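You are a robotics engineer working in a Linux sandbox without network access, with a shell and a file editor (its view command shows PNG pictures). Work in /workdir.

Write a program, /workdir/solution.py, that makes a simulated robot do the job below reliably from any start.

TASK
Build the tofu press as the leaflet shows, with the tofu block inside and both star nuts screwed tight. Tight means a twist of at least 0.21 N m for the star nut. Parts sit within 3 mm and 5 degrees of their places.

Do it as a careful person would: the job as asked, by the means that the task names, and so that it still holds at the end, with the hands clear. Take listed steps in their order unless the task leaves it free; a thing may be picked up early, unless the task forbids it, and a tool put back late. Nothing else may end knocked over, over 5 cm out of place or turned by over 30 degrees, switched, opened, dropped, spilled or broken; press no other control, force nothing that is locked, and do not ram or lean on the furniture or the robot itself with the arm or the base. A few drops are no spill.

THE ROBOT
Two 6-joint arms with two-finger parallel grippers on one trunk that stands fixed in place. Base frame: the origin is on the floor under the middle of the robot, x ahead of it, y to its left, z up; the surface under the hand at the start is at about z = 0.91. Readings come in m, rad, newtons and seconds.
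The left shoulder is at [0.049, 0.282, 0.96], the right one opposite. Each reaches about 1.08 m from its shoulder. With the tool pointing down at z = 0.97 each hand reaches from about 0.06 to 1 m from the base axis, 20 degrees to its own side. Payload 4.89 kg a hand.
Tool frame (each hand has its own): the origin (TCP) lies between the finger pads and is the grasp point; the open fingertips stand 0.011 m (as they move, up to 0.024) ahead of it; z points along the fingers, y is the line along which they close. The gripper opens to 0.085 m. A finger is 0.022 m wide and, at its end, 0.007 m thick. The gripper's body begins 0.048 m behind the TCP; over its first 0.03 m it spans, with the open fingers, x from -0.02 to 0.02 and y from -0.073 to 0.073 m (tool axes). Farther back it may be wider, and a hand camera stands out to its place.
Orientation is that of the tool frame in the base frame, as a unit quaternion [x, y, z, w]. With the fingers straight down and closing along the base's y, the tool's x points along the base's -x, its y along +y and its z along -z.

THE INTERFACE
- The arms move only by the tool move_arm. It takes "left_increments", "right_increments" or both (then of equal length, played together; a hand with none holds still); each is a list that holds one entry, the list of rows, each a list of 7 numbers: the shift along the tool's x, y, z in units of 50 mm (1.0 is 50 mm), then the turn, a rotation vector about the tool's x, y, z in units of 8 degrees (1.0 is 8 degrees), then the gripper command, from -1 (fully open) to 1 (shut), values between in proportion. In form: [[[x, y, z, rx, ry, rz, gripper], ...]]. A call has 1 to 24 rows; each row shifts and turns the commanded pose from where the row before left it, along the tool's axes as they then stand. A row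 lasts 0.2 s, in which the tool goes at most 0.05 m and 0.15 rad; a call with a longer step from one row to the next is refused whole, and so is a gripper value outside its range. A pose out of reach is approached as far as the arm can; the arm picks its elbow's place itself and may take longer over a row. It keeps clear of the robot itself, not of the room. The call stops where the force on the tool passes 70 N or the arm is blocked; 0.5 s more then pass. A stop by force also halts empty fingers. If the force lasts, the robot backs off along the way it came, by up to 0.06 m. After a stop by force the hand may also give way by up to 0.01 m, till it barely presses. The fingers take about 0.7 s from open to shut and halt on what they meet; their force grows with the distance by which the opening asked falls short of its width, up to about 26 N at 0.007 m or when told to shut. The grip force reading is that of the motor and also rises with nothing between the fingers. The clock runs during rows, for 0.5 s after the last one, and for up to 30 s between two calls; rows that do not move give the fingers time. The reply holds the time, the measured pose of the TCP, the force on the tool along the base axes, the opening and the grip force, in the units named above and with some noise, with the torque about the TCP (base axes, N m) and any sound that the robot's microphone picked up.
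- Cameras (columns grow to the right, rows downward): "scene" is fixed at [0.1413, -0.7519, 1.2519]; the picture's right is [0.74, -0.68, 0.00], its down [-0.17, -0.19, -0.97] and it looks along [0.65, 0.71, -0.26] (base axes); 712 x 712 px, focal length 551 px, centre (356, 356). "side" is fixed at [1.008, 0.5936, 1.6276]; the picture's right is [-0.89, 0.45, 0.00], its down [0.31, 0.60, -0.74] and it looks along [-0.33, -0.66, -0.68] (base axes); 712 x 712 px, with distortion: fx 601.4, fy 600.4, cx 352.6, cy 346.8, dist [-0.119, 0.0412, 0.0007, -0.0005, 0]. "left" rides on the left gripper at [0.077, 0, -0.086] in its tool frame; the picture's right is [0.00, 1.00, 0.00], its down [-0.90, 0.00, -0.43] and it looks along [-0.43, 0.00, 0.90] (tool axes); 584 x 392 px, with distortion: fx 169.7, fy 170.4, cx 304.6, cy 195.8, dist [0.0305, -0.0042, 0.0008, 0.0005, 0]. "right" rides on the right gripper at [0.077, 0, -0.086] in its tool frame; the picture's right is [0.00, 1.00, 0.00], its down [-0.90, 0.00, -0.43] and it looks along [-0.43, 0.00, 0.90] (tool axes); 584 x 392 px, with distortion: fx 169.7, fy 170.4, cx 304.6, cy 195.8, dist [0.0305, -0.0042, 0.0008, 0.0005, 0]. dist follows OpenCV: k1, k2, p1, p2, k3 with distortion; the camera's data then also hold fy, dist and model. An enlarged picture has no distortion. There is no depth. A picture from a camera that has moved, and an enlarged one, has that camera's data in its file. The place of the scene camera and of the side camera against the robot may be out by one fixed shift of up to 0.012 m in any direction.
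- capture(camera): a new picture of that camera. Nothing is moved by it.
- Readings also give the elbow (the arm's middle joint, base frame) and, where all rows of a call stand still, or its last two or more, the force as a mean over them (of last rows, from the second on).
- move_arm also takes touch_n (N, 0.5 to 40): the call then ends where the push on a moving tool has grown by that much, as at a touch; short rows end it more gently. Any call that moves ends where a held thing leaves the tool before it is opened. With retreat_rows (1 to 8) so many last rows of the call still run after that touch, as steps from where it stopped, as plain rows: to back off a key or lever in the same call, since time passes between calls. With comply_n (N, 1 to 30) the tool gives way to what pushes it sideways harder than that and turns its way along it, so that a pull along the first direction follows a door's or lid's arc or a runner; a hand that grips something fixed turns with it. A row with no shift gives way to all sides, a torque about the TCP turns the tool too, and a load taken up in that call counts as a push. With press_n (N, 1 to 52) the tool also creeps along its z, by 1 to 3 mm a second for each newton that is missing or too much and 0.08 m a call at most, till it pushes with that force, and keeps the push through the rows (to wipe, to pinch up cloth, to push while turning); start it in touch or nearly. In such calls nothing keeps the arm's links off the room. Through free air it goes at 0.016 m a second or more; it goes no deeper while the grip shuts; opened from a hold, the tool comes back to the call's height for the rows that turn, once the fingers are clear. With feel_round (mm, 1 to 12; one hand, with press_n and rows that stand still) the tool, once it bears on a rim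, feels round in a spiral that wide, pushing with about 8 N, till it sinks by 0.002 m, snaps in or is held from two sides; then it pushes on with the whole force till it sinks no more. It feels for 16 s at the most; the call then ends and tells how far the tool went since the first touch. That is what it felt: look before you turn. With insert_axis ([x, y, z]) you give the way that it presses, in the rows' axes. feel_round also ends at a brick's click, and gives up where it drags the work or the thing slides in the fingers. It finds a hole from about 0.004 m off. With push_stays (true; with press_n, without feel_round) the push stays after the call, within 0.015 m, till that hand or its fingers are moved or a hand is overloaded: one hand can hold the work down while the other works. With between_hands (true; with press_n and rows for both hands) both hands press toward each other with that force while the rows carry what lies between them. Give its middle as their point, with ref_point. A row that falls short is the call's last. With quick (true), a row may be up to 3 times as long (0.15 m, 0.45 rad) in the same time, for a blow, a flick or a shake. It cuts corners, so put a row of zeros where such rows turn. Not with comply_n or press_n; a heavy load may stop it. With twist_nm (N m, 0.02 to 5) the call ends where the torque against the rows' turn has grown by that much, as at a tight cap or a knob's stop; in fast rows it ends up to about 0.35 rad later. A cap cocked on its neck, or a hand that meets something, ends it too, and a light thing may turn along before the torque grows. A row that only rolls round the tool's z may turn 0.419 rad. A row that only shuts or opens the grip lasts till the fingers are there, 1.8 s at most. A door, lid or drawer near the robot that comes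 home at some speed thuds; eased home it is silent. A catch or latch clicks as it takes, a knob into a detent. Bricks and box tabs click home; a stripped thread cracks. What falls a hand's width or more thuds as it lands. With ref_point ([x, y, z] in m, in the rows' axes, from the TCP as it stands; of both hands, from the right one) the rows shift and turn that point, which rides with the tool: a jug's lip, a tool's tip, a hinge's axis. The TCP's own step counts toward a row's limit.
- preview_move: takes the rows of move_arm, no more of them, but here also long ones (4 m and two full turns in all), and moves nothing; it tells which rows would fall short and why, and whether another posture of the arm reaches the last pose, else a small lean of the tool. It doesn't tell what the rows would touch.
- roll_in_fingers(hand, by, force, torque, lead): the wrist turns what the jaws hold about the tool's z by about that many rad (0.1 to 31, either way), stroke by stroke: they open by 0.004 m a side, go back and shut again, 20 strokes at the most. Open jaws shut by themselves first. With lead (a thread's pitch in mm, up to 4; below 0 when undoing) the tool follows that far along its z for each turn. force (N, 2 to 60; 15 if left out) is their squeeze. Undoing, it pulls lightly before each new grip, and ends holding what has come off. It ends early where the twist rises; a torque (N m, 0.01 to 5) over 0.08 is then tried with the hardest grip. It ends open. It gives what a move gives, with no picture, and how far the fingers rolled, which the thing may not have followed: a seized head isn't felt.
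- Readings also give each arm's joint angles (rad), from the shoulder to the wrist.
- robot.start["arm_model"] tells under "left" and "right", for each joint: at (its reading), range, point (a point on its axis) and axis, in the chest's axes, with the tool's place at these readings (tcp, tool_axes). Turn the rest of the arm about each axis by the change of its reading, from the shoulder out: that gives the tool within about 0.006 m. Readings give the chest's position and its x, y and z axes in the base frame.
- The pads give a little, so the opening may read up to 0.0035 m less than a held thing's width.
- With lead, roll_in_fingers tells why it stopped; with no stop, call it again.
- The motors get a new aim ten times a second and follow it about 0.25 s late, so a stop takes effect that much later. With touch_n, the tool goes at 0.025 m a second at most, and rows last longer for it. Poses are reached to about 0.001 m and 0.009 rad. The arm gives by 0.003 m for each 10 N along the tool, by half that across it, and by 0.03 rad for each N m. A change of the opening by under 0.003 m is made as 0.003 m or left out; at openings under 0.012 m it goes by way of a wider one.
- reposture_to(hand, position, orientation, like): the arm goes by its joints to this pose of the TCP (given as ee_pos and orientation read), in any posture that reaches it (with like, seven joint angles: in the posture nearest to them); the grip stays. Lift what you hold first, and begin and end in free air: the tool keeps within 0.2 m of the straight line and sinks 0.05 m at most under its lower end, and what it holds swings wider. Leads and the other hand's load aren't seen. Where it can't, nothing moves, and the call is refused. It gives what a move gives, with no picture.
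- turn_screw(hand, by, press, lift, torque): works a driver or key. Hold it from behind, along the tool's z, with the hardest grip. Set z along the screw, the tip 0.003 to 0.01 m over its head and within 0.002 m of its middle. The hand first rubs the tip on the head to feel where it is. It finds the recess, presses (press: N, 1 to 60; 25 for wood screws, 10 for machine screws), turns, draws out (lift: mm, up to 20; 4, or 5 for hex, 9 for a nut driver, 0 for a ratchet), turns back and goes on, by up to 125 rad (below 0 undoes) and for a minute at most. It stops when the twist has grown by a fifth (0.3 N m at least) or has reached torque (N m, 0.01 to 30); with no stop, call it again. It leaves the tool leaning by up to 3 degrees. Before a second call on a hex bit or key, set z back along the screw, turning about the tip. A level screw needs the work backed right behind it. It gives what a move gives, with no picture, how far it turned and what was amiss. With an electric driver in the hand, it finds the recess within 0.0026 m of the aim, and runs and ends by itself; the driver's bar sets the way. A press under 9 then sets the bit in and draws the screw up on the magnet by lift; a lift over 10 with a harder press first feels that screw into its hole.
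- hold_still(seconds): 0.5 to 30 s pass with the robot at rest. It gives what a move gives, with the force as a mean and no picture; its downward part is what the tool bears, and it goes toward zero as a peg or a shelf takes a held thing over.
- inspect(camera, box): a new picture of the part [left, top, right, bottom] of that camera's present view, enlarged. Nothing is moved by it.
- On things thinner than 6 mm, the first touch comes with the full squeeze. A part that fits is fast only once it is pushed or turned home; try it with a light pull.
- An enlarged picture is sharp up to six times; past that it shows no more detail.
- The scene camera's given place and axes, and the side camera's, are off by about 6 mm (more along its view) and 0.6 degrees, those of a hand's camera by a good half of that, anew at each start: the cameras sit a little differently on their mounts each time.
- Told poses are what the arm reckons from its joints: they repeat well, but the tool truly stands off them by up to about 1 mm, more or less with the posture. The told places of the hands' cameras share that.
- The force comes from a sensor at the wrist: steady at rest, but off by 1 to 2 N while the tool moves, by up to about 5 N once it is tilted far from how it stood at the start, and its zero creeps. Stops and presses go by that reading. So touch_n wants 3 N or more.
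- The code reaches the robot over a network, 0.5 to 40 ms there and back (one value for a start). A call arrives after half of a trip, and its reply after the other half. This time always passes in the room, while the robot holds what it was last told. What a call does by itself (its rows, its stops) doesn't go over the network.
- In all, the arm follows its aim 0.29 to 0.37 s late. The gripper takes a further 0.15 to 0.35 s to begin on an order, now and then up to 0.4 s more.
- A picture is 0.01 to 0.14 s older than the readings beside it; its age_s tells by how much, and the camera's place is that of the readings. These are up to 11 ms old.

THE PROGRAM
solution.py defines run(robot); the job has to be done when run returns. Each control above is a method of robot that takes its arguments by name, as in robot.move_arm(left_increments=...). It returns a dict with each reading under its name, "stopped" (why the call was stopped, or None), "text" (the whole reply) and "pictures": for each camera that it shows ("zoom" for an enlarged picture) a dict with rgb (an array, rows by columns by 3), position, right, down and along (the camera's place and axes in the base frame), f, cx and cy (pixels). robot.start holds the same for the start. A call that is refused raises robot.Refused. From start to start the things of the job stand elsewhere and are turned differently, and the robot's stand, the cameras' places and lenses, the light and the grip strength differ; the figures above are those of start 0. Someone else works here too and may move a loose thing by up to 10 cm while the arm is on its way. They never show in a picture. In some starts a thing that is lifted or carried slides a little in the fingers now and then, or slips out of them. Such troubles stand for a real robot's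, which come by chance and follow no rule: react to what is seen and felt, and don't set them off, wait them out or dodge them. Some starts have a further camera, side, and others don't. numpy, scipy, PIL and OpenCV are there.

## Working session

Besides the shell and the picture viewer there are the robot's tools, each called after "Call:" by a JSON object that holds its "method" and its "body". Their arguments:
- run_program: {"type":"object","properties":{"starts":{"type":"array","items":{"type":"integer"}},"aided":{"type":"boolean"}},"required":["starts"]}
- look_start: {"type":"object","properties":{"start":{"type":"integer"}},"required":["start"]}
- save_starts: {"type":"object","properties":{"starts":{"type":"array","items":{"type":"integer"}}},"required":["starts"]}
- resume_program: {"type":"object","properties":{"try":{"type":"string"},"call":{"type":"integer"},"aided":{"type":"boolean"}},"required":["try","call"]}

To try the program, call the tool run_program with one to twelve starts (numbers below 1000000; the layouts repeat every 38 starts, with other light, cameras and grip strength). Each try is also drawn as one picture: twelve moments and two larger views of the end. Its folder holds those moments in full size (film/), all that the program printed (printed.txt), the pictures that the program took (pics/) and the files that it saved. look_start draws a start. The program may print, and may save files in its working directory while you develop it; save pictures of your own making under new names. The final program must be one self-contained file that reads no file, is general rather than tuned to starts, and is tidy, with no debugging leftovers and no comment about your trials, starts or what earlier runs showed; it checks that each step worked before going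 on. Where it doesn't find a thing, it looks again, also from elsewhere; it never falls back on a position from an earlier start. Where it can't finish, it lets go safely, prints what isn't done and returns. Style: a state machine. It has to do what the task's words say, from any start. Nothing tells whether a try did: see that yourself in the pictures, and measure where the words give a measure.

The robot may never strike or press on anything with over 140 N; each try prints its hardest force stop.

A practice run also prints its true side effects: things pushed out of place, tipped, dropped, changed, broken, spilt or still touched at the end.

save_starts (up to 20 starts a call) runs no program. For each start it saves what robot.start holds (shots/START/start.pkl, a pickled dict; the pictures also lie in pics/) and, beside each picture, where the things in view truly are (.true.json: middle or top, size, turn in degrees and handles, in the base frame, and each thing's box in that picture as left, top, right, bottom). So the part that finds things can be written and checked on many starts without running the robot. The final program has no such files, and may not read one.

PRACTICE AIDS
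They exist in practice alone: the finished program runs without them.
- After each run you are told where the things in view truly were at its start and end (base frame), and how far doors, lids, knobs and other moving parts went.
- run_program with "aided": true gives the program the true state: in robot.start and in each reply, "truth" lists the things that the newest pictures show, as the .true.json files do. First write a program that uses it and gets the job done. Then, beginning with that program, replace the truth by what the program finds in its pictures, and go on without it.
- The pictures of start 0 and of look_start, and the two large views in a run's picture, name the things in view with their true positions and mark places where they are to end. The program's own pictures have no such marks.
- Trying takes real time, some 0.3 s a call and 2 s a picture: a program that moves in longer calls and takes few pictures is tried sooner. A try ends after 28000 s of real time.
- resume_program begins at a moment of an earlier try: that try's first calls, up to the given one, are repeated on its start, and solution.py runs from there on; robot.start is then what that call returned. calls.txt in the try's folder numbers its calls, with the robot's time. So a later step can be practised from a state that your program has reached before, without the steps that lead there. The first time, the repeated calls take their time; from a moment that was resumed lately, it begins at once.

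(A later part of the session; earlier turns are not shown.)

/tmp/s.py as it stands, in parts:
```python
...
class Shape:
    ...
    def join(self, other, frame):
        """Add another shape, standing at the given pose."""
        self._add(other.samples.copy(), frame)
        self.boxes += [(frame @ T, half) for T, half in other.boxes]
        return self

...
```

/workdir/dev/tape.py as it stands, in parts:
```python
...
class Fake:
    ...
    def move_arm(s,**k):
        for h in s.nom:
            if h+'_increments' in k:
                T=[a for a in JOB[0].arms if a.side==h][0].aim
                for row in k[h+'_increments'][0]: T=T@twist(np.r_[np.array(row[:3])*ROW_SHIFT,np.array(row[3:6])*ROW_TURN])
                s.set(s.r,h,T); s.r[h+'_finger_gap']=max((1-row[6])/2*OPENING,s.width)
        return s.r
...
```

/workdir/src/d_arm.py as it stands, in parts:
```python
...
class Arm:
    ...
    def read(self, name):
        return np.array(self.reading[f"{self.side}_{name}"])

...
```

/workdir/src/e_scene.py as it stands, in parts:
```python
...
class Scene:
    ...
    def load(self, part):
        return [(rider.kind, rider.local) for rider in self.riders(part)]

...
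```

```bash
cd /workdir && tail -n +31 dev/tape.py | cut -c1-200; mkdir -p /tmp/t160 /tmp/t162; (cd /tmp/t160 && OMP_NUM_THREADS=1 timeout 400 python /workdir/dev/tape.py 064_start160 180 > out.txt 2>&1 &) ; (cd /tmp/t162 && OMP_NUM_THREADS=1 timeout 400 python /workdir/dev/tape.py 064_start162 158 > out.txt 2>&1 &)
cat > dev/xt.py <<'EOF'
"""Squeeze experiments on the tofu, from a moment at which the open fingers stand round it."""
import json, numpy as np
def run(robot):
    s=robot.start; side=min(('left','right'),key=lambda h:s[h+'_ee_pos'][2]); rng=np.random.default_rng(1)
    def G(mm): return 1-2*mm/85
    def go(*mms,dz=0): return robot.move_arm(**{side+'_increments':[[[0,0,-dz/50,0,0,0,G(x)] for x in mms]]})
    def tag(r): return '%.1f/%.1f%s'%(1000*r[side+'_finger_gap'],r[side+'_gripper_force'],'!' if r['stopped'] else '')
    for n,steps in json.load(open('/workdir/dev/exp.json')):
        out=[]
        for k in range(n):
            go(64+rng.uniform(-.5,.5)); d=rng.uniform(-.3,.3); rs=[go(*[x+d for x in np.atleast_1d(st)]) for st in steps]
            out.append(('!' if any(r['stopped'] for r in rs[:-1]) else '')+tag(rs[-1]))
        print(steps,' '.join(out))
    go(64); robot.capture(camera=side)
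EOF
echo '[[16,[52.8,49.7,46.6]],[16,[52.8,48]],[16,[52.8,46.5]],[6,[51,45]],[6,[49.8,43.5]]]' > dev/exp.json
```

```text
        return {'pictures':{'zoom':p}}
def play(run,last,cls=Job):
    os.makedirs('/tmp/tp',exist_ok=True); os.chdir('/tmp/tp'); hooks.Saver=lambda f:type('N',(),{'dump':lambda *a:0})()
    f=Fake(run,last); JOB[0]=job=cls(f)
    seize=job.seize
    def seize_(part,hold): f.width=hold.width; return seize(part,hold)
    job.seize=seize_
    try: job.run(State.SURVEY)
    except End: pass
    return job
if __name__=='__main__': play(sys.argv[1],int(sys.argv[2]))
```

Call:
{"method": "resume_program", "body": {"try": "064_start160", "call": 173, "aided": true}}

```text
start 160: the program ran to its end; ended at 651 s after 198 calls; force stops 0; side effects: tp tofu broken; picture: runs/068_start160/film.png
truly, at the start (base frame, m): press base middle [0.797, 0.037, 0.967], turned -134.0 degrees; long mould board middle [0.965, 0.248, 0.943], turned -129.0 degrees; short mould board middle [0.897, 0.303, 0.94], turned -129.0 degrees; long mould board middle [0.999, 0.22, 0.943], turned -129.0 degrees; short mould board middle [0.931, 0.276, 0.94], turned -129.0 degrees; drain grid middle [0.574, -0.238, 0.914], turned -170.0 degrees; tofu block middle [0.592, -0.051, 0.931], turned -147.0 degrees; pressing lid middle [0.669, -0.143, 0.926], turned -64.0 degrees; press bar middle [0.714, 0.152, 0.917], turned -142.0 degrees; star nut middle [0.485, -0.156, 0.921], turned 39.0 degrees; star nut middle [0.475, -0.087, 0.921], turned 31.0 degrees; tofu dish middle [0.592, -0.051, 0.915], turned -147.0 degrees
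truly, at the end (base frame, m): press base middle [0.797, 0.037, 0.967], turned -134.0 degrees; long mould board middle [0.772, 0.061, 0.952], turned -134.0 degrees; short mould board middle [0.761, 0.001, 0.955], turned 136.0 degrees; long mould board middle [0.821, 0.014, 0.952], turned -134.0 degrees; short mould board middle [0.831, 0.074, 0.955], turned 136.0 degrees; drain grid middle [0.797, 0.037, 0.934], turned -134.0 degrees; tofu block middle [0.591, -0.051, 0.931], turned -147.0 degrees; pressing lid middle [0.669, -0.143, 0.926], turned -64.0 degrees; press bar middle [0.714, 0.152, 0.917], turned -142.0 degrees; star nut middle [0.485, -0.156, 0.921], turned 39.0 degrees; star nut middle [0.475, -0.087, 0.921], turned 31.0 degrees; tofu dish middle [0.592, -0.051, 0.915], turned -147.0 degrees; trivet middle [0.743, -0.29, 0.919], turned -135.0 degrees; measuring jug middle [0.905, -0.127, 0.982], turned -105.0 degrees; kitchen scale tare button middle [0.954, 0.043, 0.929], slid to -0.0 (shut 0.0, open 0.002)
truly, parts that move: kitchen scale tare button slides from 0 (shut) to 2 (open) mm: -0 at the start, -0 to -0 on the way, -0 at the end
[52.8, 49.7, 46.6] 55.9/1.5! 47.3/1.6! 45.2/1.5 46.8/1.3 47.3/0.0 45.2/2.0 45.5/0.7 46.8/0.9 46.8/0.2 44.7/1.1 44.7/1.1 47.3/1.1 47.3/0.8 46.3/0.6 45.5/1.0 46.8/0.7
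[52.8, 48] 48.9/0.1 48.9/0.0 48.9/0.1 48.1/0.9 48.1/0.9 48.4/0.5 48.4/0.7 48.4/0.5 48.4/0.0 48.4/0.0 48.4/0.0 48.1/1.1 48.9/0.1 48.1/1.1 48.1/0.5 48.4/0.4
[52.8, 46.5] 46.3/0.7 46.8/0.9 47.3/0.6 45.5/1.3 46.8/1.1 44.7/1.7 47.3/0.7 47.3/0.4 46.3/0.9 46.8/0.8 44.7/1.5 45.5/1.0 46.8/1.0 44.7/1.7 45.2/0.7 45.2/1.6
[51, 45] 45.5/1.2 43.9/2.1 45.2/1.5 45.5/1.3 45.2/1.0 45.5/1.1
[49.8, 43.5] 43.9/2.1 43.7/2.5 44.5/1.5 43.9/1.8 43.9/1.8! 44.5/0.3!
```

```bash
cd /tmp; for t in t160 t162; do tail -3 $t/out.txt | cut -c1-200; grep "grip 4\|grip 5\|tofu" $t/log.txt | grep -v scan| tail -8 | cut -c1-160; done
```

```text
[180] PRINT fetch: the tofu is not seen in the fingers
fetch: the tofu is not seen in the fingers
[180] == RECOVER step 5 left sim 0 real 96 cpu 95
[158] == RECOVER step 5 left sim 0 real 47 cpu 46
[158]      grip 58.0 gap 0.058 0.2
[158] == FIND step 5 left sim 0 real 47 cpu 46grep: t160/log.txt: No such file or directory
grep: t162/log.txt: No such file or directory
```

```bash
cd /tmp; for t in t160 t162; do grep "grip 4\|grip 5\|tofu\|TAPE" $t/out.txt | grep -v scan| tail -9 | cut -c1-150; echo; done; cd /workdir; cat > dev/xt.py <<'EOF'
"""Squeeze experiments on the tofu, from a moment at which the open fingers stand round it."""
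import json, numpy as np
def run(robot):
    s=robot.start; side=min(('left','right'),key=lambda h:s[h+'_ee_pos'][2]); seed,*tests=json.load(open('/workdir/dev/exp.json')); rng=np.random.default_rng(seed)
    def G(mm): return 1-2*mm/85
    def go(*mms,dz=0): return robot.move_arm(**{side+'_increments':[[[0,0,-dz/50,0,0,0,G(x)] for x in mms]]})
    def tag(r): return '%.1f/%.1f%s'%(1000*r[side+'_finger_gap'],r[side+'_gripper_force'],'!'+r['stopped'][18:60] if r['stopped'] else '')
    for n,steps in tests:
        out=[]
        for k in range(n):
            go(64+rng.uniform(-.5,.5)); d=rng.uniform(-.3,.3); rs=[go(*[x+d for x in np.atleast_1d(st)]) for st in steps]
            out.append(' '.join(map(tag,rs)))
        print(steps,' | '.join(out))
    go(64); robot.capture(camera=side)
EOF
echo '[2,[12,[52.8,48]],[14,[52.8,46.5]],[4,[52.8,49.7,46.6]]]' > dev/exp.json
```

```text
[180]      v62 best_of tofu r10 sup 0.21 firm 0.21 seen 0.44 d [-8.92 -0.03  2.23  0.02  3.66  0.05] 
[180]      v62 best_of tofu r10 sup 0.18 firm 0.17 seen 0.38 d [-13.45   0.88   5.71   0.06  19.14   0.08] 
[180]      v62 best_of tofu r10 sup 0.17 firm 0.14 seen 0.55 d [-6.13 -0.16 -4.86  0.01 -2.66 -0.02] 
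[180]      v62 best_of tofu r10 sup 0.16 firm 0.13 seen 0.55 d [-10.93  -0.17  -5.84  -0.03   7.86  -0.01] 
[180]      v62 best_of tofu r10 sup 0.16 firm 0.15 seen 0.54 d [-14.86  -0.17  -3.46  -0.03   8.31  -0.02] 
[180]      v62 best_of tofu r10 sup 0.16 firm 0.15 seen 0.39 d [ 4.91 -0.04  2.07  0.01  1.22  0.01] 
[180]      v62 best_of tofu r10 sup 0.15 firm 0.12 seen 0.41 d [ 1.01  0.03  2.45  0.01  9.11 -0.01] 
[180] PRINT fetch: the tofu is not seen in the fingers
fetch: the tofu is not seen in the fingers

[158]      v58 best_of tofu r10 sup 0.51 firm 0.31 seen 0.85 d [ -1.13   0.17  -7.54   0.02 -14.34  -0.25] 
[158]      v58 best_of tofu r10 sup 0.64 firm 0.38 seen 0.85 d [ 1.57 -0.01 -6.84 -0.   -8.38  0.16] 
[158]      v58 best_of tofu r10 sup 0.64 firm 0.38 seen 0.85 d [-3.53 -0.01 -6.75 -0.   -0.47  0.16] 
[158]      v58 best_of tofu r10 sup 0.64 firm 0.38 seen 0.85 d [-8.56 -0.02 -5.96 -0.    7.44  0.16] 
[158]      v58 best_of tofu r10 sup 0.64 firm 0.36 seen 0.85 d [-13.43  -0.02  -4.46   0.01  15.24   0.17] 
[158]      v58 best_of tofu r10 sup 0.39 firm 0.16 seen 0.86 d [-17.07  -0.06  -4.11   0.    16.97   0.02] 
[158] PRINT fetch: the tofu slides in the fingers
fetch: the tofu slides in the fingers
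[158]      grip 58.0 gap 0.058 0.2
```

Call:
{"method": "resume_program", "body": {"try": "064_start160", "call": 173, "aided": true}}

```text
start 160: the program ran to its end; ended at 507 s after 96 calls; force stops 0; side effects: tp tofu broken; picture: runs/069_start160/film.png
truly, at the start (base frame, m): press base middle [0.797, 0.037, 0.967], turned -134.0 degrees; long mould board middle [0.965, 0.248, 0.943], turned -129.0 degrees; short mould board middle [0.897, 0.303, 0.94], turned -129.0 degrees; long mould board middle [0.999, 0.22, 0.943], turned -129.0 degrees; short mould board middle [0.931, 0.276, 0.94], turned -129.0 degrees; drain grid middle [0.574, -0.238, 0.914], turned -170.0 degrees; tofu block middle [0.592, -0.051, 0.931], turned -147.0 degrees; pressing lid middle [0.669, -0.143, 0.926], turned -64.0 degrees; press bar middle [0.714, 0.152, 0.917], turned -142.0 degrees; star nut middle [0.485, -0.156, 0.921], turned 39.0 degrees; star nut middle [0.475, -0.087, 0.921], turned 31.0 degrees; tofu dish middle [0.592, -0.051, 0.915], turned -147.0 degrees
truly, at the end (base frame, m): press base middle [0.797, 0.037, 0.967], turned -134.0 degrees; long mould board middle [0.772, 0.061, 0.952], turned -134.0 degrees; short mould board middle [0.761, 0.001, 0.955], turned 136.0 degrees; long mould board middle [0.821, 0.014, 0.952], turned -134.0 degrees; short mould board middle [0.831, 0.074, 0.955], turned 136.0 degrees; drain grid middle [0.797, 0.037, 0.934], turned -134.0 degrees; tofu block middle [0.591, -0.051, 0.931], turned -147.0 degrees; pressing lid middle [0.669, -0.143, 0.926], turned -64.0 degrees; press bar middle [0.714, 0.152, 0.917], turned -142.0 degrees; star nut middle [0.485, -0.156, 0.921], turned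 39.0 degrees; star nut middle [0.475, -0.087, 0.921], turned 31.0 degrees; tofu dish middle [0.592, -0.051, 0.915], turned -147.0 degrees; trivet middle [0.743, -0.29, 0.919], turned -135.0 degrees; measuring jug middle [0.905, -0.127, 0.982], turned -105.0 degrees; kitchen scale tare button middle [0.954, 0.043, 0.929], slid to -0.0 (shut 0.0, open 0.002)
truly, parts that move: kitchen scale tare button slides from 0 (shut) to 2 (open) mm: -0 at the start, -0 to -0 on the way, -0 at the end
[52.8, 48] 53.3/0.1 47.3/2.1 | 52.5/0.2 46.8/2.6 | 52.8/0.1 47.6/1.9 | 52.5/0.0 46.8/3.0 | 52.8/0.1 48.4/1.7 | 53.3/0.0 46.8/2.4 | 52.5/0.2 47.3/2.7 | 53.3/0.1 48.4/1.0 | 53.6/0.1 46.8/2.3 | 52.8/0.0 48.4/1.4 | 53.3/0.1 48.9/0.9 | 53.6/0.0 46.8/1.9
[52.8, 46.5] 52.8/0.1 47.6/1.5 | 53.3/0.2 47.3/2.2 | 52.8/0.1 46.8/1.9 | 53.6/0.0 47.3/1.8 | 53.3/0.0 48.4/0.1!left hand): the held thing left the tool;  | 53.3/0.1 46.3/0.4 | 53.6/0.0 46.8/0.7 | 52.8/0.1 47.3/1.1 | 52.8/0.1 45.2/2.4 | 53.3/0.0 46.3/0.9 | 52.5/0.1 46.8/0.8 | 52.8/0.0 44.7/2.2 | 52.8/0.1 45.2/1.1 | 53.3/0.0 45.2/2.3
[52.8, 49.7, 46.6] 53.3/0.0 49.9/0.0 48.1/0.1 | 52.8/0.2 49.9/0.0 47.3/0.2 | 53.3/0.0 49.9/0.1 43.9/1.8 | 52.8/0.1 49.9/0.2 45.2/1.2
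```

```bash
cd /tmp; grep -h "grip 4\|grip 5" t160/out.txt t162/out.txt | cut -c1-60 | tail -12; cd /workdir; python - <<'EOF'
s=open('dev/xt.py').read()
s=s.replace("""            out.append(' '.join(map(tag,rs)))
        print(steps,' | '.join(out))
""","""            out.append(tag(rs[-1])); bad=any(r['stopped'] for r in rs)
            if bad: out.append('<'+' '.join(map(tag,rs))); break
        print(steps,len(out),' '.join(out))
        if bad: break
""")
open('dev/xt.py','w').write(s)
EOF
echo '[3,[36,[52.8,48]],[24,[52.8,47.3]]]' > dev/exp.json
```

```text
[173]      grip 52.3 gap 0.052300000000000006 0.1
[173]      grip 46.0 gap 0.052000000000000005 0.1
[154]      grip 52.3 gap 0.052300000000000006 0.2
[154]      grip 46.0 gap 0.052000000000000005 0.2
[158]      grip 58.0 gap 0.058 0.2
```

Call:
{"method": "resume_program", "body": {"try": "064_start160", "call": 173, "aided": true}}

```text
start 160: the program ran to its end; ended at 382 s after 5 calls; force stops 0; side effects: none; picture: runs/070_start160/film.png
truly, at the start (base frame, m): press base middle [0.797, 0.037, 0.967], turned -134.0 degrees; long mould board middle [0.965, 0.248, 0.943], turned -129.0 degrees; short mould board middle [0.897, 0.303, 0.94], turned -129.0 degrees; long mould board middle [0.999, 0.22, 0.943], turned -129.0 degrees; short mould board middle [0.931, 0.276, 0.94], turned -129.0 degrees; drain grid middle [0.574, -0.238, 0.914], turned -170.0 degrees; tofu block middle [0.592, -0.051, 0.931], turned -147.0 degrees; pressing lid middle [0.669, -0.143, 0.926], turned -64.0 degrees; press bar middle [0.714, 0.152, 0.917], turned -142.0 degrees; star nut middle [0.485, -0.156, 0.921], turned 39.0 degrees; star nut middle [0.475, -0.087, 0.921], turned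 31.0 degrees; tofu dish middle [0.592, -0.051, 0.915], turned -147.0 degrees
truly, at the end (base frame, m): press base middle [0.797, 0.037, 0.967], turned -134.0 degrees; long mould board middle [0.772, 0.061, 0.952], turned -134.0 degrees; short mould board middle [0.761, 0.001, 0.955], turned 136.0 degrees; long mould board middle [0.821, 0.014, 0.952], turned -134.0 degrees; short mould board middle [0.831, 0.074, 0.955], turned 136.0 degrees; drain grid middle [0.797, 0.037, 0.934], turned -134.0 degrees; tofu block middle [0.592, -0.051, 0.931], turned -147.0 degrees; pressing lid middle [0.669, -0.143, 0.926], turned -64.0 degrees; press bar middle [0.714, 0.152, 0.917], turned -142.0 degrees; star nut middle [0.485, -0.156, 0.921], turned 39.0 degrees; star nut middle [0.475, -0.087, 0.921], turned 31.0 degrees; tofu dish middle [0.592, -0.051, 0.915], turned -147.0 degrees; trivet middle [0.743, -0.29, 0.919], turned -135.0 degrees; measuring jug middle [0.905, -0.127, 0.982], turned -105.0 degrees; kitchen scale tare button middle [0.954, 0.043, 0.929], slid to -0.0 (shut 0.0, open 0.002)
truly, parts that move: kitchen scale tare button slides from 0 (shut) to 2 (open) mm: -0 at the start, -0 to -0 on the way, -0 at the end
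[52.8, 48] 2 48.4/0.0!left hand): the held thing left the tool;  <52.5/0.4 48.4/0.0!left hand): the held thing left the tool;
```

```bash
cd /workdir; python - <<'EOF'
s=open('dev/xt.py').read()
s=s.replace("go(64+rng.uniform(-.5,.5)); d=","go(60+rng.uniform(-.5,.5)); d=")
open('dev/xt.py','w').write(s)
EOF
echo '[4,[30,[54.5,47]]]' > dev/exp.json
```

```text
(no output)
```

Call:
{"method": "resume_program", "body": {"try": "064_start160", "call": 173, "aided": true}}

```text
start 160: the program ran to its end; ended at 458 s after 62 calls; force stops 0; side effects: tp tofu broken; picture: runs/071_start160/film.png
truly, at the start (base frame, m): press base middle [0.797, 0.037, 0.967], turned -134.0 degrees; long mould board middle [0.965, 0.248, 0.943], turned -129.0 degrees; short mould board middle [0.897, 0.303, 0.94], turned -129.0 degrees; long mould board middle [0.999, 0.22, 0.943], turned -129.0 degrees; short mould board middle [0.931, 0.276, 0.94], turned -129.0 degrees; drain grid middle [0.574, -0.238, 0.914], turned -170.0 degrees; tofu block middle [0.592, -0.051, 0.931], turned -147.0 degrees; pressing lid middle [0.669, -0.143, 0.926], turned -64.0 degrees; press bar middle [0.714, 0.152, 0.917], turned -142.0 degrees; star nut middle [0.485, -0.156, 0.921], turned 39.0 degrees; star nut middle [0.475, -0.087, 0.921], turned 31.0 degrees; tofu dish middle [0.592, -0.051, 0.915], turned -147.0 degrees
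truly, at the end (base frame, m): press base middle [0.797, 0.037, 0.967], turned -134.0 degrees; long mould board middle [0.772, 0.061, 0.952], turned -134.0 degrees; short mould board middle [0.761, 0.001, 0.955], turned 136.0 degrees; long mould board middle [0.821, 0.014, 0.952], turned -134.0 degrees; short mould board middle [0.831, 0.074, 0.955], turned 136.0 degrees; drain grid middle [0.797, 0.037, 0.934], turned -134.0 degrees; tofu block middle [0.591, -0.051, 0.931], turned -147.0 degrees; pressing lid middle [0.669, -0.143, 0.926], turned -64.0 degrees; press bar middle [0.714, 0.152, 0.917], turned -142.0 degrees; star nut middle [0.485, -0.156, 0.921], turned 39.0 degrees; star nut middle [0.475, -0.087, 0.921], turned 31.0 degrees; tofu dish middle [0.592, -0.051, 0.915], turned -147.0 degrees; trivet middle [0.743, -0.29, 0.919], turned -135.0 degrees; measuring jug middle [0.905, -0.127, 0.982], turned -105.0 degrees; kitchen scale tare button middle [0.954, 0.043, 0.929], slid to -0.0 (shut 0.0, open 0.002)
truly, parts that move: kitchen scale tare button slides from 0 (shut) to 2 (open) mm: -0 at the start, -0 to -0 on the way, -0 at the end
[54.5, 47] 21 46.0/3.0 47.6/2.4 46.3/2.6 46.0/3.2 47.6/2.1 46.0/3.2 47.6/2.1 46.0/3.0 47.6/1.4 46.3/2.0 47.6/1.3 47.3/2.0 47.6/1.5 46.3/2.5 46.3/2.8 46.0/2.6 47.6/1.8 48.1/1.5 47.6/1.9 47.3/0.1!left hand): the held thing left the tool;  <54.3/0.1 47.3/0.1!left hand): the held thing left the tool;
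```

```bash
cd /workdir && ls src && wc -l src/*.py && grep -n -i "tofu" src/g_job.py | head -80
```

```text
__pycache__
a_geometry.py
b_parts.py
c_vision.py
c_xsearch.py
d_arm.py
e_scene.py
f_plan.py
g_job.py
   216 src/a_geometry.py
   169 src/b_parts.py
   232 src/c_vision.py
   177 src/c_xsearch.py
   262 src/d_arm.py
   256 src/e_scene.py
   322 src/f_plan.py
   558 src/g_job.py
  2192 total
15:TOFU_SQUEEZE = 5.5 * MM
46:        self.squash = TOFU_SQUEEZE
152:        if part.kind is TOFU:
159:    def squeeze(self, tofu, hold):
160:        """Measure the tofu, bring the pads up to it, and shut them by just as much as holds it."""
161:        view, boxes = self.camera.look(tofu.points, 10), self.scene.boxes(tofu)
163:                     key=lambda width: fit([view], tofu_shape(width), tofu.pose, boxes, 2 * MM).support)
164:        width = hold.width + (across - TOFU.grip.width) * MM
168:            raise Trouble("the tofu gave way in the fingers")
177:        """Lift the seized part free. Soft tofu shows only in a picture whether it has come along."""
181:        if part.kind is TOFU and self.reckon([self.camera.look(part.points, 10)]) > 3 * MM:
183:            self.squash = min(self.squash + 0.3 * MM, TOFU_SQUEEZE + 0.6 * MM)
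184:            raise Trouble("the tofu slides in the fingers")
192:        shape = tofu_shape(self.arm.gap / MM - 0.7) if part.kind is TOFU else part.kind.shape
205:        if self.part.kind is not TOFU:
327:        """Slide the rack or the base. A filled press goes briskly and borne down: judder would shift the tofu."""
```

```bash
cd /workdir && grep -n "50.5\|0.0505\|0\.049" src/*.py; grep -n "def on_finish" -A32 src/g_job.py
```

```text
src/d_arm.py:43:    heel, knuckle = (h + 7, tip - 44), (h + 25, tip - 50.5)
src/e_scene.py:94:        shapes = map(tofu_shape, (52, 50.5, 49)) if part.kind is TOFU else [self.shape(part)]
419:    def on_finish(self):
420-        self.park(self.arm)
421-        print("The press is built.")
422-        return State.DONE
423-
424-    # -- States that mend a trouble -----------------------------------------
425-
426-    def on_recover(self):
427-        """Get the hands clear. A part that is still held is tried again or put back; anything else is sought."""
428-        if self.part is None:
429-            self.scene.parts = [part for part in self.scene.parts if part is not self.sought]
430-            return State.SURVEY
431-        part, self.planner.whim, self.watcher.aligned = self.part, self.tries - 1, False
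432-        self.arms.sort(key=lambda arm: (arm is not part.carrier, arm in self.parked))
433-        doubted = part.carrier is self.base and self.sought is not self.base
434-        if doubted or part.carrier is self.arm and not self.still_held():
435-            part.put(part.pose, None)
436-        for arm in reversed(self.arms):
437-            if arm is not part.carrier and arm not in self.parked:
438-                arm.release(RELEASE_BY)
439-                arm.back(45 * MM)
440-        self.use(self.arm)
441-        if part.carrier is not self.arm:
442-            return State.FIND
443-        self.arm.lift(HEADROOM - part.points[:, 2].min(), 2 * SLOW)
444-        return self.resume() if self.sought is part else State.FIND
445-
446-    def resume(self):
447-        if self.part.carrier not in self.arms:
448-            return State.CHECK if self.part.carrier is self.base else State.PLAN
449-        return State.CARRY if self.hold is self.plan and self.tries % 3 else State.SET_DOWN
450-
451-    def on_find(self):
```

```bash
cd /workdir && sed -n 1,215p src/g_job.py
```

```text
from f_plan import *  # build:drop


# ---------------------------------------------------------------------------
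# The job, as a state machine
# ---------------------------------------------------------------------------

State = enum.Enum("State", "SURVEY PLAN PULL FETCH CARRY INSERT ENGAGE SCREW TIGHTEN CHECK "
                           "RECOVER FIND DRAG RESCUE HAND_OVER SET_DOWN GIVE_UP FINISH DONE")

LOOKOUTS = [(0.8, 0.1), (0.43, -0.17), (0.6, 0.0), (0.9, 0.25), (0.4, 0.1), (0.7, -0.25), (0.65, 0.3), (0.35, -0.3)]
ASIDES = [(0.03, 0.0), (-0.1, -0.1), (-0.08, 0.12)]
TRIES, STATES_A_STEP = 9, 25
SNUG, TIGHT = 0.13, 0.42
TOFU_SQUEEZE = 5.5 * MM
SURE, LIKELY, STRAY = 0.6, 0.5, 0.14

NEAR = np.array([3 * MM, 3 * MM, 1 * MM, 0.1 * DEG, 0.1 * DEG, 2 * DEG])
GRIPPED = np.array([1.5 * MM, 1 * MM, 1.5 * MM, 0.3 * DEG, 0.4 * DEG, 0.4 * DEG])
SLID = np.array([8 * MM, 1 * MM, 8 * MM, 0.3 * DEG, 6 * DEG, 0.4 * DEG])
SEATED = np.array([1 * MM, 1 * MM, 1 * MM, 0.5 * DEG, 0.5 * DEG, 1 * DEG])
PROBES = [(0, 0), (0, 0), (1, 0), (-1, 0), (0, 1), (0, -1)]


def foot(kind):
    """The two ends of a part's underside."""
    return np.array([[-0.5, 0, 0], [0.5, 0, 0]]) * kind.size


def refit(views, shape, starts, boxes, near, far, margin, pivot=np.eye(4)):
    """Fit a shape as it is expected to stand, unless the views speak for a larger move by the margin."""
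    small = best_of(fit(views, shape, T, boxes, MM, near, pivot, UPRIGHT) for T in starts)
    large = fit(views, shape, small.pose, boxes, 10 * MM, far, pivot, UPRIGHT)
    return large if large.support > small.support + margin else small


class Job:
    def __init__(self, robot):
        self.arms = [Arm(robot, "right"), Arm(robot, "left")]
        self.cameras = {arm: HandCamera(arm) for arm in self.arms}
        self.watcher = FixedCamera(robot)
        self.scene = Scene()
        self.planner = Planner(self.scene, self.arms)
        self.parked, self.built = set(), []
        self.tries = self.visits = self.balks = 0
        self.squash = TOFU_SQUEEZE
        self.part = self.sought = self.hold = self.seized = None
        self.plan = self.pull = self.rescue = self.drag = None

    arm = property(lambda self: self.arms[0])
    camera = property(lambda self: self.cameras[self.arm])
    base = property(lambda self: self.scene.first(BASE))
    step = property(lambda self: len(self.built))
    kind = property(lambda self: LEAFLET[self.step])

    def run(self, state):
        while state is not State.DONE:
            self.visits += 1
            if self.tries > TRIES or self.visits > STATES_A_STEP * (self.step + 4):
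                state = State.GIVE_UP
            try:
                state = getattr(self, "on_" + state.name.lower())()
            except (Trouble, self.arm.robot.Refused) as trouble:
                print(f"{state.name.lower()}: {trouble}")
                self.tries, self.sought = self.tries + 1, getattr(trouble, "thing", None) or self.part
                state = State.DONE if state in (State.GIVE_UP, State.FINISH) else State.RECOVER

    # -- Arms and cameras ---------------------------------------------------

    def park(self, arm):
        if arm not in self.parked:
            spot = arm.shoulder + [0.42, math.copysign(0.26, arm.shoulder[1]), 0.32]
            arm.travel(shift(*spot) @ downward(math.pi), TRANSIT)
            self.parked.add(arm)

    def use(self, arm):
        """Work with this arm from now on; the other one stands aside."""
        self.arms.sort(key=lambda other: other is not arm)
        self.park(self.arms[1])
        self.parked.discard(arm)
        if self.base not in (None, self.sought) and not self.camera.calibrated:
            self.calibrate()

    def overlook(self, spot, aside=(0, 0), distance=0.42):
        """A view of the counter round a spot, from high over a place beside it; None if no arm gets there."""
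        target = np.array([spot[0], spot[1], COUNTER])
        arms = [arm for arm in self.arms if not self.scene.riders(arm)]
        options = [(arm, self.cameras[arm].vantage(target + [*aside, 0], distance, math.pi)) for arm in arms]
        options = [(arm, T) for arm, T in options if T is not None]
        if not options:
            return None
        arm, T = min(options, key=lambda option: lean(option[1]) + 0.25 * self.arms.index(option[0]))
        self.use(arm)
        arm.opening = arm.widest = OPENING
        arm.travel(T, TRANSIT)
        return self.camera.look(target + np.c_[circle(0.62 * distance), np.zeros(24)])

    def calibrate(self):
        """Look at the base with the wrist turned three ways, to learn how the camera sits."""
        base, views = self.base, []
        target = apply(base.pose, [0, 0, DECK * MM])
        outward = math.atan2(*(target - self.arm.shoulder)[1::-1])
        for turned, aside in ((180, 0), (70, 0.05), (290, -0.05)):
            T = self.camera.vantage(target + base.pose[:3, 0] * aside, 0.27, outward + turned * DEG)
            if T is not None:
                self.arm.opening = OPENING
                self.arm.travel(T, TRANSIT)
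                views.append(self.camera.look(base.points, 15))
        T = self.camera.calibrate(views, self.scene.shape(base), base.pose, self.scene.boxes(base))
        if not self.camera.calibrated:
            raise Trouble("the views of the base do not agree", base)
        base.put(T, None)

    def locate(self, view, part, reach):
        """Refresh a resting part's pose from a view. Tells how far it moved."""
        if part.views:
            result = refine(part.views + [view], part.kind, part.pose, self.scene.boxes(part))
            proven = self.scene.measure(view, part, result.pose, MM, SEATED)
        else:
            proven = result = self.scene.measure(view, part, part.pose, reach)
        if proven.firm < (0.5 if part.carrier else 0.75) * part.kind.proof or proven.seen < 0.15:
            raise Trouble(f"the {part.kind.name} is not where it was", part)
        moved = part.kind.apart(result.pose, part.pose)
        part.put(result.pose, part.carrier, part.views)
        return moved

    # -- Taking and letting go ----------------------------------------------

    def approach(self, part, hold):
        """Bring the open fingers over a part, and follow it to where the camera shows it."""
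        arm = self.arm
        arm.opening = arm.widest = hold.opening
        things = [part.carrier, part] if part.carrier else [part]
        for _ in range(3):
            arm.travel(arm.within_reach(part.pose @ backed(part.kind, hold, STAND_OFF), 6 * MM), TRANSIT)
            view = self.camera.look(np.vstack([thing.points for thing in things]), 20)
            if sum(self.locate(view, thing, reach) for thing, reach in zip(things, (12 * MM, 3 * MM))) < 6 * MM:
                return
        raise Trouble(f"the {part.kind.name} does not keep still", part)

    def seize(self, part, hold):
        """Go in round a part and shut the fingers on it."""
        arm = self.arm
        ready = part.pose @ backed(part.kind, hold, 8 * MM)
        arm.move(ready, speed=CARRY)
        if hold.opening < hold.width + RELEASE_BY:
            arm.settle(ready, np.array([[0, 0, fingertip(hold.width)]]), 0.5 * MM)
        if arm.feel(part.pose @ hold.tool, SLOW):
            self.balks += 1
            raise Trouble(f"the fingers met something on the way to the {part.kind.name}", part)
        self.seized = arm.aim
        if part.kind is TOFU:
            self.squeeze(part, hold)
        else:
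            arm.grip(0)
            if abs(arm.gap - hold.width) > 3.5 * MM:
                raise Trouble(f"the fingers missed the {part.kind.name}", part)

    def squeeze(self, tofu, hold):
        """Measure the tofu, bring the pads up to it, and shut them by just as much as holds it."""
        view, boxes = self.camera.look(tofu.points, 10), self.scene.boxes(tofu)
        across = max(np.arange(46, 54.5, 0.5),
                     key=lambda width: fit([view], tofu_shape(width), tofu.pose, boxes, 2 * MM).support)
        width = hold.width + (across - TOFU.grip.width) * MM
        self.arm.grip(width + 0.8 * MM)
        self.arm.grip(width - self.squash)
        if self.arm.reading["stopped"]:
            raise Trouble("the tofu gave way in the fingers")

    def take(self, hold):
        self.use(hold.arm)
        self.approach(self.part, hold)
        self.seize(self.part, hold)
        self.hold = hold

    def lift_off(self):
        """Lift the seized part free. Soft tofu shows only in a picture whether it has come along."""
        part, rest = self.part, self.part.pose
        part.put(rest, self.arm)
        self.arm.lift(12 * MM, SLOW)
        if part.kind is TOFU and self.reckon([self.camera.look(part.points, 10)]) > 3 * MM:
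            part.put(rest, None)
            self.squash = min(self.squash + 0.3 * MM, TOFU_SQUEEZE + 0.6 * MM)
            raise Trouble("the tofu slides in the fingers")
        self.arm.lift(first_lift(part.kind) - 12 * MM, CARRY)

    def reckon(self, views):
        """Refresh the way that the part sits in the fingers. Tells how far it has slid in them."""
        part, tool, boxes = self.part, self.hold.tool, self.scene.boxes(self.part)
        local = twist(untwist(part.local @ tool) * [1, 0, 1, 0, 1, 0]) @ inv(tool)
        starts = [self.arm.pose @ shift(0, y * MM) @ local for y in (0, -0.8, 0.8)]
        shape = tofu_shape(self.arm.gap / MM - 0.7) if part.kind is TOFU else part.kind.shape
        held = refit(views, shape, starts, boxes, GRIPPED, SLID, 0.06 / len(views), tool)
        if held.support < LIKELY:
            starts = self.arm.swings(shift(z=-8 * MM) @ starts[0])[::2]
            slipped = best_of(fit(views, shape, T, boxes, 10 * MM, SLID, tool, UPRIGHT) for T in starts)
            held = slipped if slipped.support > held.support + 0.1 else held
        slide = norm((held.pose @ tool - self.arm.pose)[:3, 3])
        if held.support < 0.47 or slide > 22 * MM:
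            raise Trouble(f"the {part.kind.name} is not seen in the fingers")
        part.put(held.pose, self.arm)
        return slide

    def still_held(self):
        if self.part.kind is not TOFU:
            return self.arm.gap > self.hold.width - 4 * MM
        try:
            return self.reckon([self.camera.look(self.part.points, 10)]) < 15 * MM
        except Trouble:
            return False

    def let_go(self, opening, lift):
        self.arm.grip(opening)
        self.arm.lift(lift, 2 * SLOW)
```

```bash
cd /workdir && sed -n 80,115p src/e_scene.py; grep -n "def park" -A22 src/g_job.py; ls -d tries/*159* runs/*159* 2>/dev/null; ls
```

```text
    def shape(self, part):
        return loaded(part.kind, self.load(part))

    def others(self, part):
        return [other for other in self.parts if part is None or part not in (other, other.carrier)]

    def boxes(self, without=None):
        return [box for part in self.others(without) for box in part.kind.shape.boxes_at(part.pose)]

    def points(self, without=None):
        return np.vstack([part.points for part in self.others(without)] or [np.zeros((0, 3))])

    def measure(self, view, part, T, reach, sigma=FLAT):
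        """Fit a part and its riders to a view, starting from this pose. A grip may have left the tofu narrower."""
        shapes = map(tofu_shape, (52, 50.5, 49)) if part.kind is TOFU else [self.shape(part)]
        return best_of(fit([view], shape, T, self.boxes(part), reach, sigma) for shape in shapes)

    def gone(self, view, part):
        """Whether the view shows the place of a part, and the part is not there."""
        result = self.measure(view, part, part.pose, 6 * MM)
        return result.seen > 0.3 and result.firm < 0.75 * part.kind.proof

    def scan(self, view, kinds):
        """Look all over the view for these kinds, and move or add the parts that it shows."""
        sightings = []
        for kind in kinds:
            known = self.first(kind) if kind in (BASE, RACK) else None
            load = self.load(known) if known else racked_boards() if kind is RACK else []
            shape, colours = loaded(kind, load), set(kind.colours).union(*(rider.colours for rider, _ in load))
            rest = shift(z=COUNTER + (DISH_FLOOR * MM if kind is TOFU else 0))
            reach = 6 * MM if kind.seats else 12 * MM
            for guess in candidates(view, shape, rest, colours, 2 * math.pi if known else kind.period, 4):
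                ways = [guess, guess @ turn(z=math.pi)] if known or kind is RACK else [guess]
                result = best_of(fit([view], shape, T, reach=reach) for T in ways
                                 if not known or T[:3, 0] @ known.pose[:3, 0] >= 0)
                if (result.support > kind.proof and result.firm > 0.7 * kind.proof and result.seen > 0.6
70:    def park(self, arm):
71-        if arm not in self.parked:
72-            spot = arm.shoulder + [0.42, math.copysign(0.26, arm.shoulder[1]), 0.32]
73-            arm.travel(shift(*spot) @ downward(math.pi), TRANSIT)
74-            self.parked.add(arm)
75-
76-    def use(self, arm):
77-        """Work with this arm from now on; the other one stands aside."""
78-        self.arms.sort(key=lambda other: other is not arm)
79-        self.park(self.arms[1])
80-        self.parked.discard(arm)
81-        if self.base not in (None, self.sought) and not self.camera.calibrated:
82-            self.calibrate()
83-
84-    def overlook(self, spot, aside=(0, 0), distance=0.42):
85-        """A view of the counter round a spot, from high over a place beside it; None if no arm gets there."""
86-        target = np.array([spot[0], spot[1], COUNTER])
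87-        arms = [arm for arm in self.arms if not self.scene.riders(arm)]
88-        options = [(arm, self.cameras[arm].vantage(target + [*aside, 0], distance, math.pi)) for arm in arms]
89-        options = [(arm, T) for arm, T in options if T is not None]
90-        if not options:
91-            return None
92-        arm, T = min(options, key=lambda option: lean(option[1]) + 0.25 * self.arms.index(option[0]))
runs/064_start159
dev
keep
pics
runs
shots
solution.py
src
start0
viz
```

```bash
cd /workdir && tail -8 runs/064_start159/calls.txt | cut -c1-400; cat runs/064_start159/printed.txt; sed -n 60,200p src/d_arm.py; sed -n 385,423p src/g_job.py
```

```text
311 936.9 s move_arm
312 937.8 s move_arm
313 938.7 s move_arm
314 940.9 s move_arm
315 942.8 s move_arm
316 942.8 s inspect
317 942.9 s inspect
318 948.7 s move_arm
fetch: the drain grid is not where it was
fetch: the lid is not where it was
finish: the arm fell short


class Kinematics:
    """Closed-form joint angles of one arm, in the posture that it starts in."""

    def __init__(self, model, chest):
        used = [0, 1, 3, 4, 5, 6]
        self.start = np.array(model["at"])[used]
        self.range = np.array(model["range"])[used]
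        self.point = np.array(model["point"])[used] + chest
        self.axis = unit(np.array(model["axis"])[used])
        self.tool = np.array(model["tool_axes"]).T
        self.hand = (model["tcp"] + chest - self.point[4]) @ self.tool[:, 2]
        self.offset = (self.point[4] - self.point[0]) @ self.axis[1]
        self.link = (self.point[5] - self.point[4]) @ self.axis[4]
        self.upper, self.fore = (v - self.axis[1] * (v @ self.axis[1])
                                 for v in np.diff(self.point[1:4], axis=0))
        self.branch = np.sign(np.cross(self.tool[:, 2], self.axis[1]) @ self.axis[4])

    def _wrist(self, T):
        wrist = T[:3, 3] - self.hand * T[:3, 2] - self.point[0]
        swing = math.atan2(wrist[1], wrist[0]) - math.asin(np.clip(self.offset / norm(wrist[:2]), -1, 1))
        normal = np.array([-math.sin(swing), math.cos(swing), 0.0])
        fifth = self.branch * unit(np.cross(T[:3, 2], normal))
        wrist = wrist - self.link * fifth
        return wrist - normal * (wrist @ normal), normal, fifth

    def slack(self, T):
        """How much farther the arm could stretch at this pose; below zero it is out of reach."""
        return norm(self.upper) + norm(self.fore) - norm(self._wrist(T)[0])

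    def _elbow(self, wrist, normal):
        a, b = norm(self.upper), norm(self.fore)
        d = min(norm(wrist), a + b)
        rise = math.acos(np.clip((a * a + d * d - b * b) / (2 * a * d), -1, 1))
        return a * Rotation.from_rotvec(-rise * normal).apply(unit(wrist))

    def links(self, T):
        """The boxes of the upper arm, the forearm and the wrist with the tool at this pose."""
        wrist, normal, fifth = self._wrist(T)
        elbow, aside = self._elbow(wrist, normal), self.offset * normal
        boxes = []
        for a, b in ((aside, elbow + aside), (elbow, wrist), (wrist + aside, wrist + aside + self.link * fifth)):
            axes = np.stack([unit(b - a), normal, np.cross(unit(b - a), normal)], 1)
            boxes.append((pose(self.point[0] + (a + b) / 2, axes), np.array([norm(b - a) / 2, 0, 0]) + 55 * MM))
        return boxes

    def joints(self, T):
        wrist, normal, fifth = self._wrist(T)
        upper = self._elbow(wrist, normal)
        pairs = [(self.axis[1], normal), (self.upper, upper), (self.fore, wrist - upper),
                 (self.axis[4], fifth), (self.tool[:, 2], T[:3, 2]), (self.tool[:, 0], T[:3, 0])]
        R, change = np.eye(3), []
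        for axis, (was, wanted) in zip(self.axis, pairs):
            change.append(angle_about(R @ axis, R @ was, wanted))
            R = R @ turn(*axis * change[-1])[:3, :3]
        middle = self.range.mean(1)
        return middle + wrap(self.start + change - middle)

    def allows(self, T, slack=8 * MM):
        q = self.joints(T)
        room = np.minimum(q - self.range[:, 0], self.range[:, 1] - q)
        return self.slack(T) > slack and room.min() > 0.1 and abs(math.sin(q[4])) > 0.3

    def roll(self, T):
        """The last joint's angle, counted about the tool's z."""
        return self.joints(T)[5] * np.sign(self.axis[5] @ self.tool[:, 2])


class Arm:
    """Moves one arm along straight lines and keeps its latest readings."""

    def __init__(self, robot, side):
        self.robot, self.side, self.offset = robot, side, np.zeros(3)
        self.note(robot.start)
        self.kinematics = Kinematics(robot.start["arm_model"][side], np.array(robot.start["chest position"]))
        self.shoulder = self.kinematics.point[0]
        self.aim = self.pose
        self.opening = self.widest = OPENING

    def read(self, name):
        return np.array(self.reading[f"{self.side}_{name}"])

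    def note(self, reading):
        self.reading = reading
        self.pose = pose(self.read("ee_pos") + self.offset, Rotation.from_quat(self.read("orientation")).as_matrix())

    def agree(self, position):
        """Shift the readings from now on, so that they put the tool where its camera's told place does."""
        change = position - self.pose[:3, 3]
        self.offset, self.pose, self.aim = self.offset + change, shift(*change) @ self.pose, shift(*change) @ self.aim

    @property
    def gap(self):
        return float(self.read("finger_gap"))

    @property
    def boxes(self):
        return hand_shape(self.gap).boxes_at(self.pose) + self.kinematics.links(self.pose)

    def swings(self, T):
        """The poses that a held part may have come to from this one by swinging between the pads."""
        pads = self.pose @ shift(z=fingertip(self.gap) - 7 * MM)
        return [pads @ turn(y=angle * DEG) @ inv(pads) @ T for angle in range(-24, 25, 4)]

    def within_reach(self, T, slack=10 * MM):
        """The pose, drawn toward the shoulder as far as the arm needs."""
        for _ in range(3):
            lack = max(0.0, slack - self.kinematics.slack(T))
            T = shift(*unit((self.shoulder - T[:3, 3])[:2]) * lack * 1.05) @ T
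        return T

    def path(self, start, goal, speed, spin=0.68):
        """Poses one row apart on the way to the goal; the wrist rolls the way that its joint allows."""
        kinematics = self.kinematics
        line = goal[:3, 3] - start[:3, 3]
        axis = np.cross(start[:3, 2], goal[:3, 2])
        lean = unit(axis) * math.atan2(norm(axis), start[:3, 2] @ goal[:3, 2])

        def leaning(s):
            return pose(start[:3, 3] + s * line, turn(*s * lean)[:3, :3] @ start[:3, :3])

        rolls = np.unwrap([kinematics.roll(leaning(s)) for s in np.linspace(0, 1, 5)])
        roll = heading(inv(leaning(1.0)) @ goal)
        roll += 2 * math.pi * round((kinematics.roll(goal) - rolls[-1] - roll) / (2 * math.pi))
        count = math.ceil(max(norm(line) / speed, math.hypot(norm(lean), roll) / spin) / ROW_TIME - 1e-6)
        pace = np.r_[0.4, np.ones(count), 0.4] if count > 1 else np.ones(1)
        poses = [leaning(s) @ turn(z=s * roll) for s in np.cumsum(pace) / pace.sum()]
        least = min(kinematics.slack(start), kinematics.slack(goal), 10 * MM)
        return [self.within_reach(T, least) for T in poses[:-1]] + [goal]

    def play(self, poses, **options):
        """Send the poses as rows. Tells why the arm stopped early, if it did."""
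        grip = 1 - 2 * self.opening / OPENING
        for k in range(0, len(poses), MAX_ROWS):
            rows, aim = [], self.aim
            for T in poses[k:k + MAX_ROWS]:
                step, aim = untwist(inv(aim) @ T), T
                rows.append([*(step[:3] / ROW_SHIFT).tolist(), *(step[3:] / ROW_TURN).tolist(), grip])
            self.note(self.robot.move_arm(**{f"{self.side}_increments": [rows]}, **options))
            error = untwist(inv(aim) @ self.pose)
        self.arm.play([self.arm.aim] * 8, press_n=6)
        if abs(self.heights().mean() - STUD_TOP * MM) > 2.5 * MM:
            raise Trouble("the nut does not sit on its stud")
        return State.SCREW

    def on_screw(self):
        self.part.put(self.base.pose @ self.plan.seat, self.base)
        for _ in range(3):
            if self.arm.call("roll_in_fingers", by=31, lead=1.25, torque=SNUG):
                return State.TIGHTEN
        raise Trouble("the nut turns without coming down")

    def on_tighten(self):
        """Bear down on the nut, so that the press can't turn on the counter, and twist."""
        arm = self.arm
        arm.grip(0)
        rest = arm.read("wrist_torque")[2]
        arm.move(shift(z=-6 * MM) @ arm.aim, speed=CREEP)
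        for _ in range(30):
            arm.play([arm.aim @ turn(z=3 * DEG)])
            if arm.read("wrist_torque")[2] - rest > TIGHT:
                self.let_go(arm.gap + 14 * MM, 40 * MM)
                return State.CHECK
        raise Trouble("the nut does not get tight")

    def on_check(self):
        part, views = self.part, self.watch(5 * MM)
        if part.kind is NUT:
            turned = (part.pose @ turn(z=angle * DEG) for angle in (-20, 0, 20))
            part.put(best_of(fit(views, NUT.shape, T, self.scene.boxes(part), 3 * MM) for T in turned).pose, self.base)
        if not self.seated(part, views, 0.47):
            raise Trouble(f"the {part.kind.name} does not sit in its place")
        return self.tick_off()

    def on_finish(self):
        self.park(self.arm)
        print("The press is built.")
        return State.DONE
```

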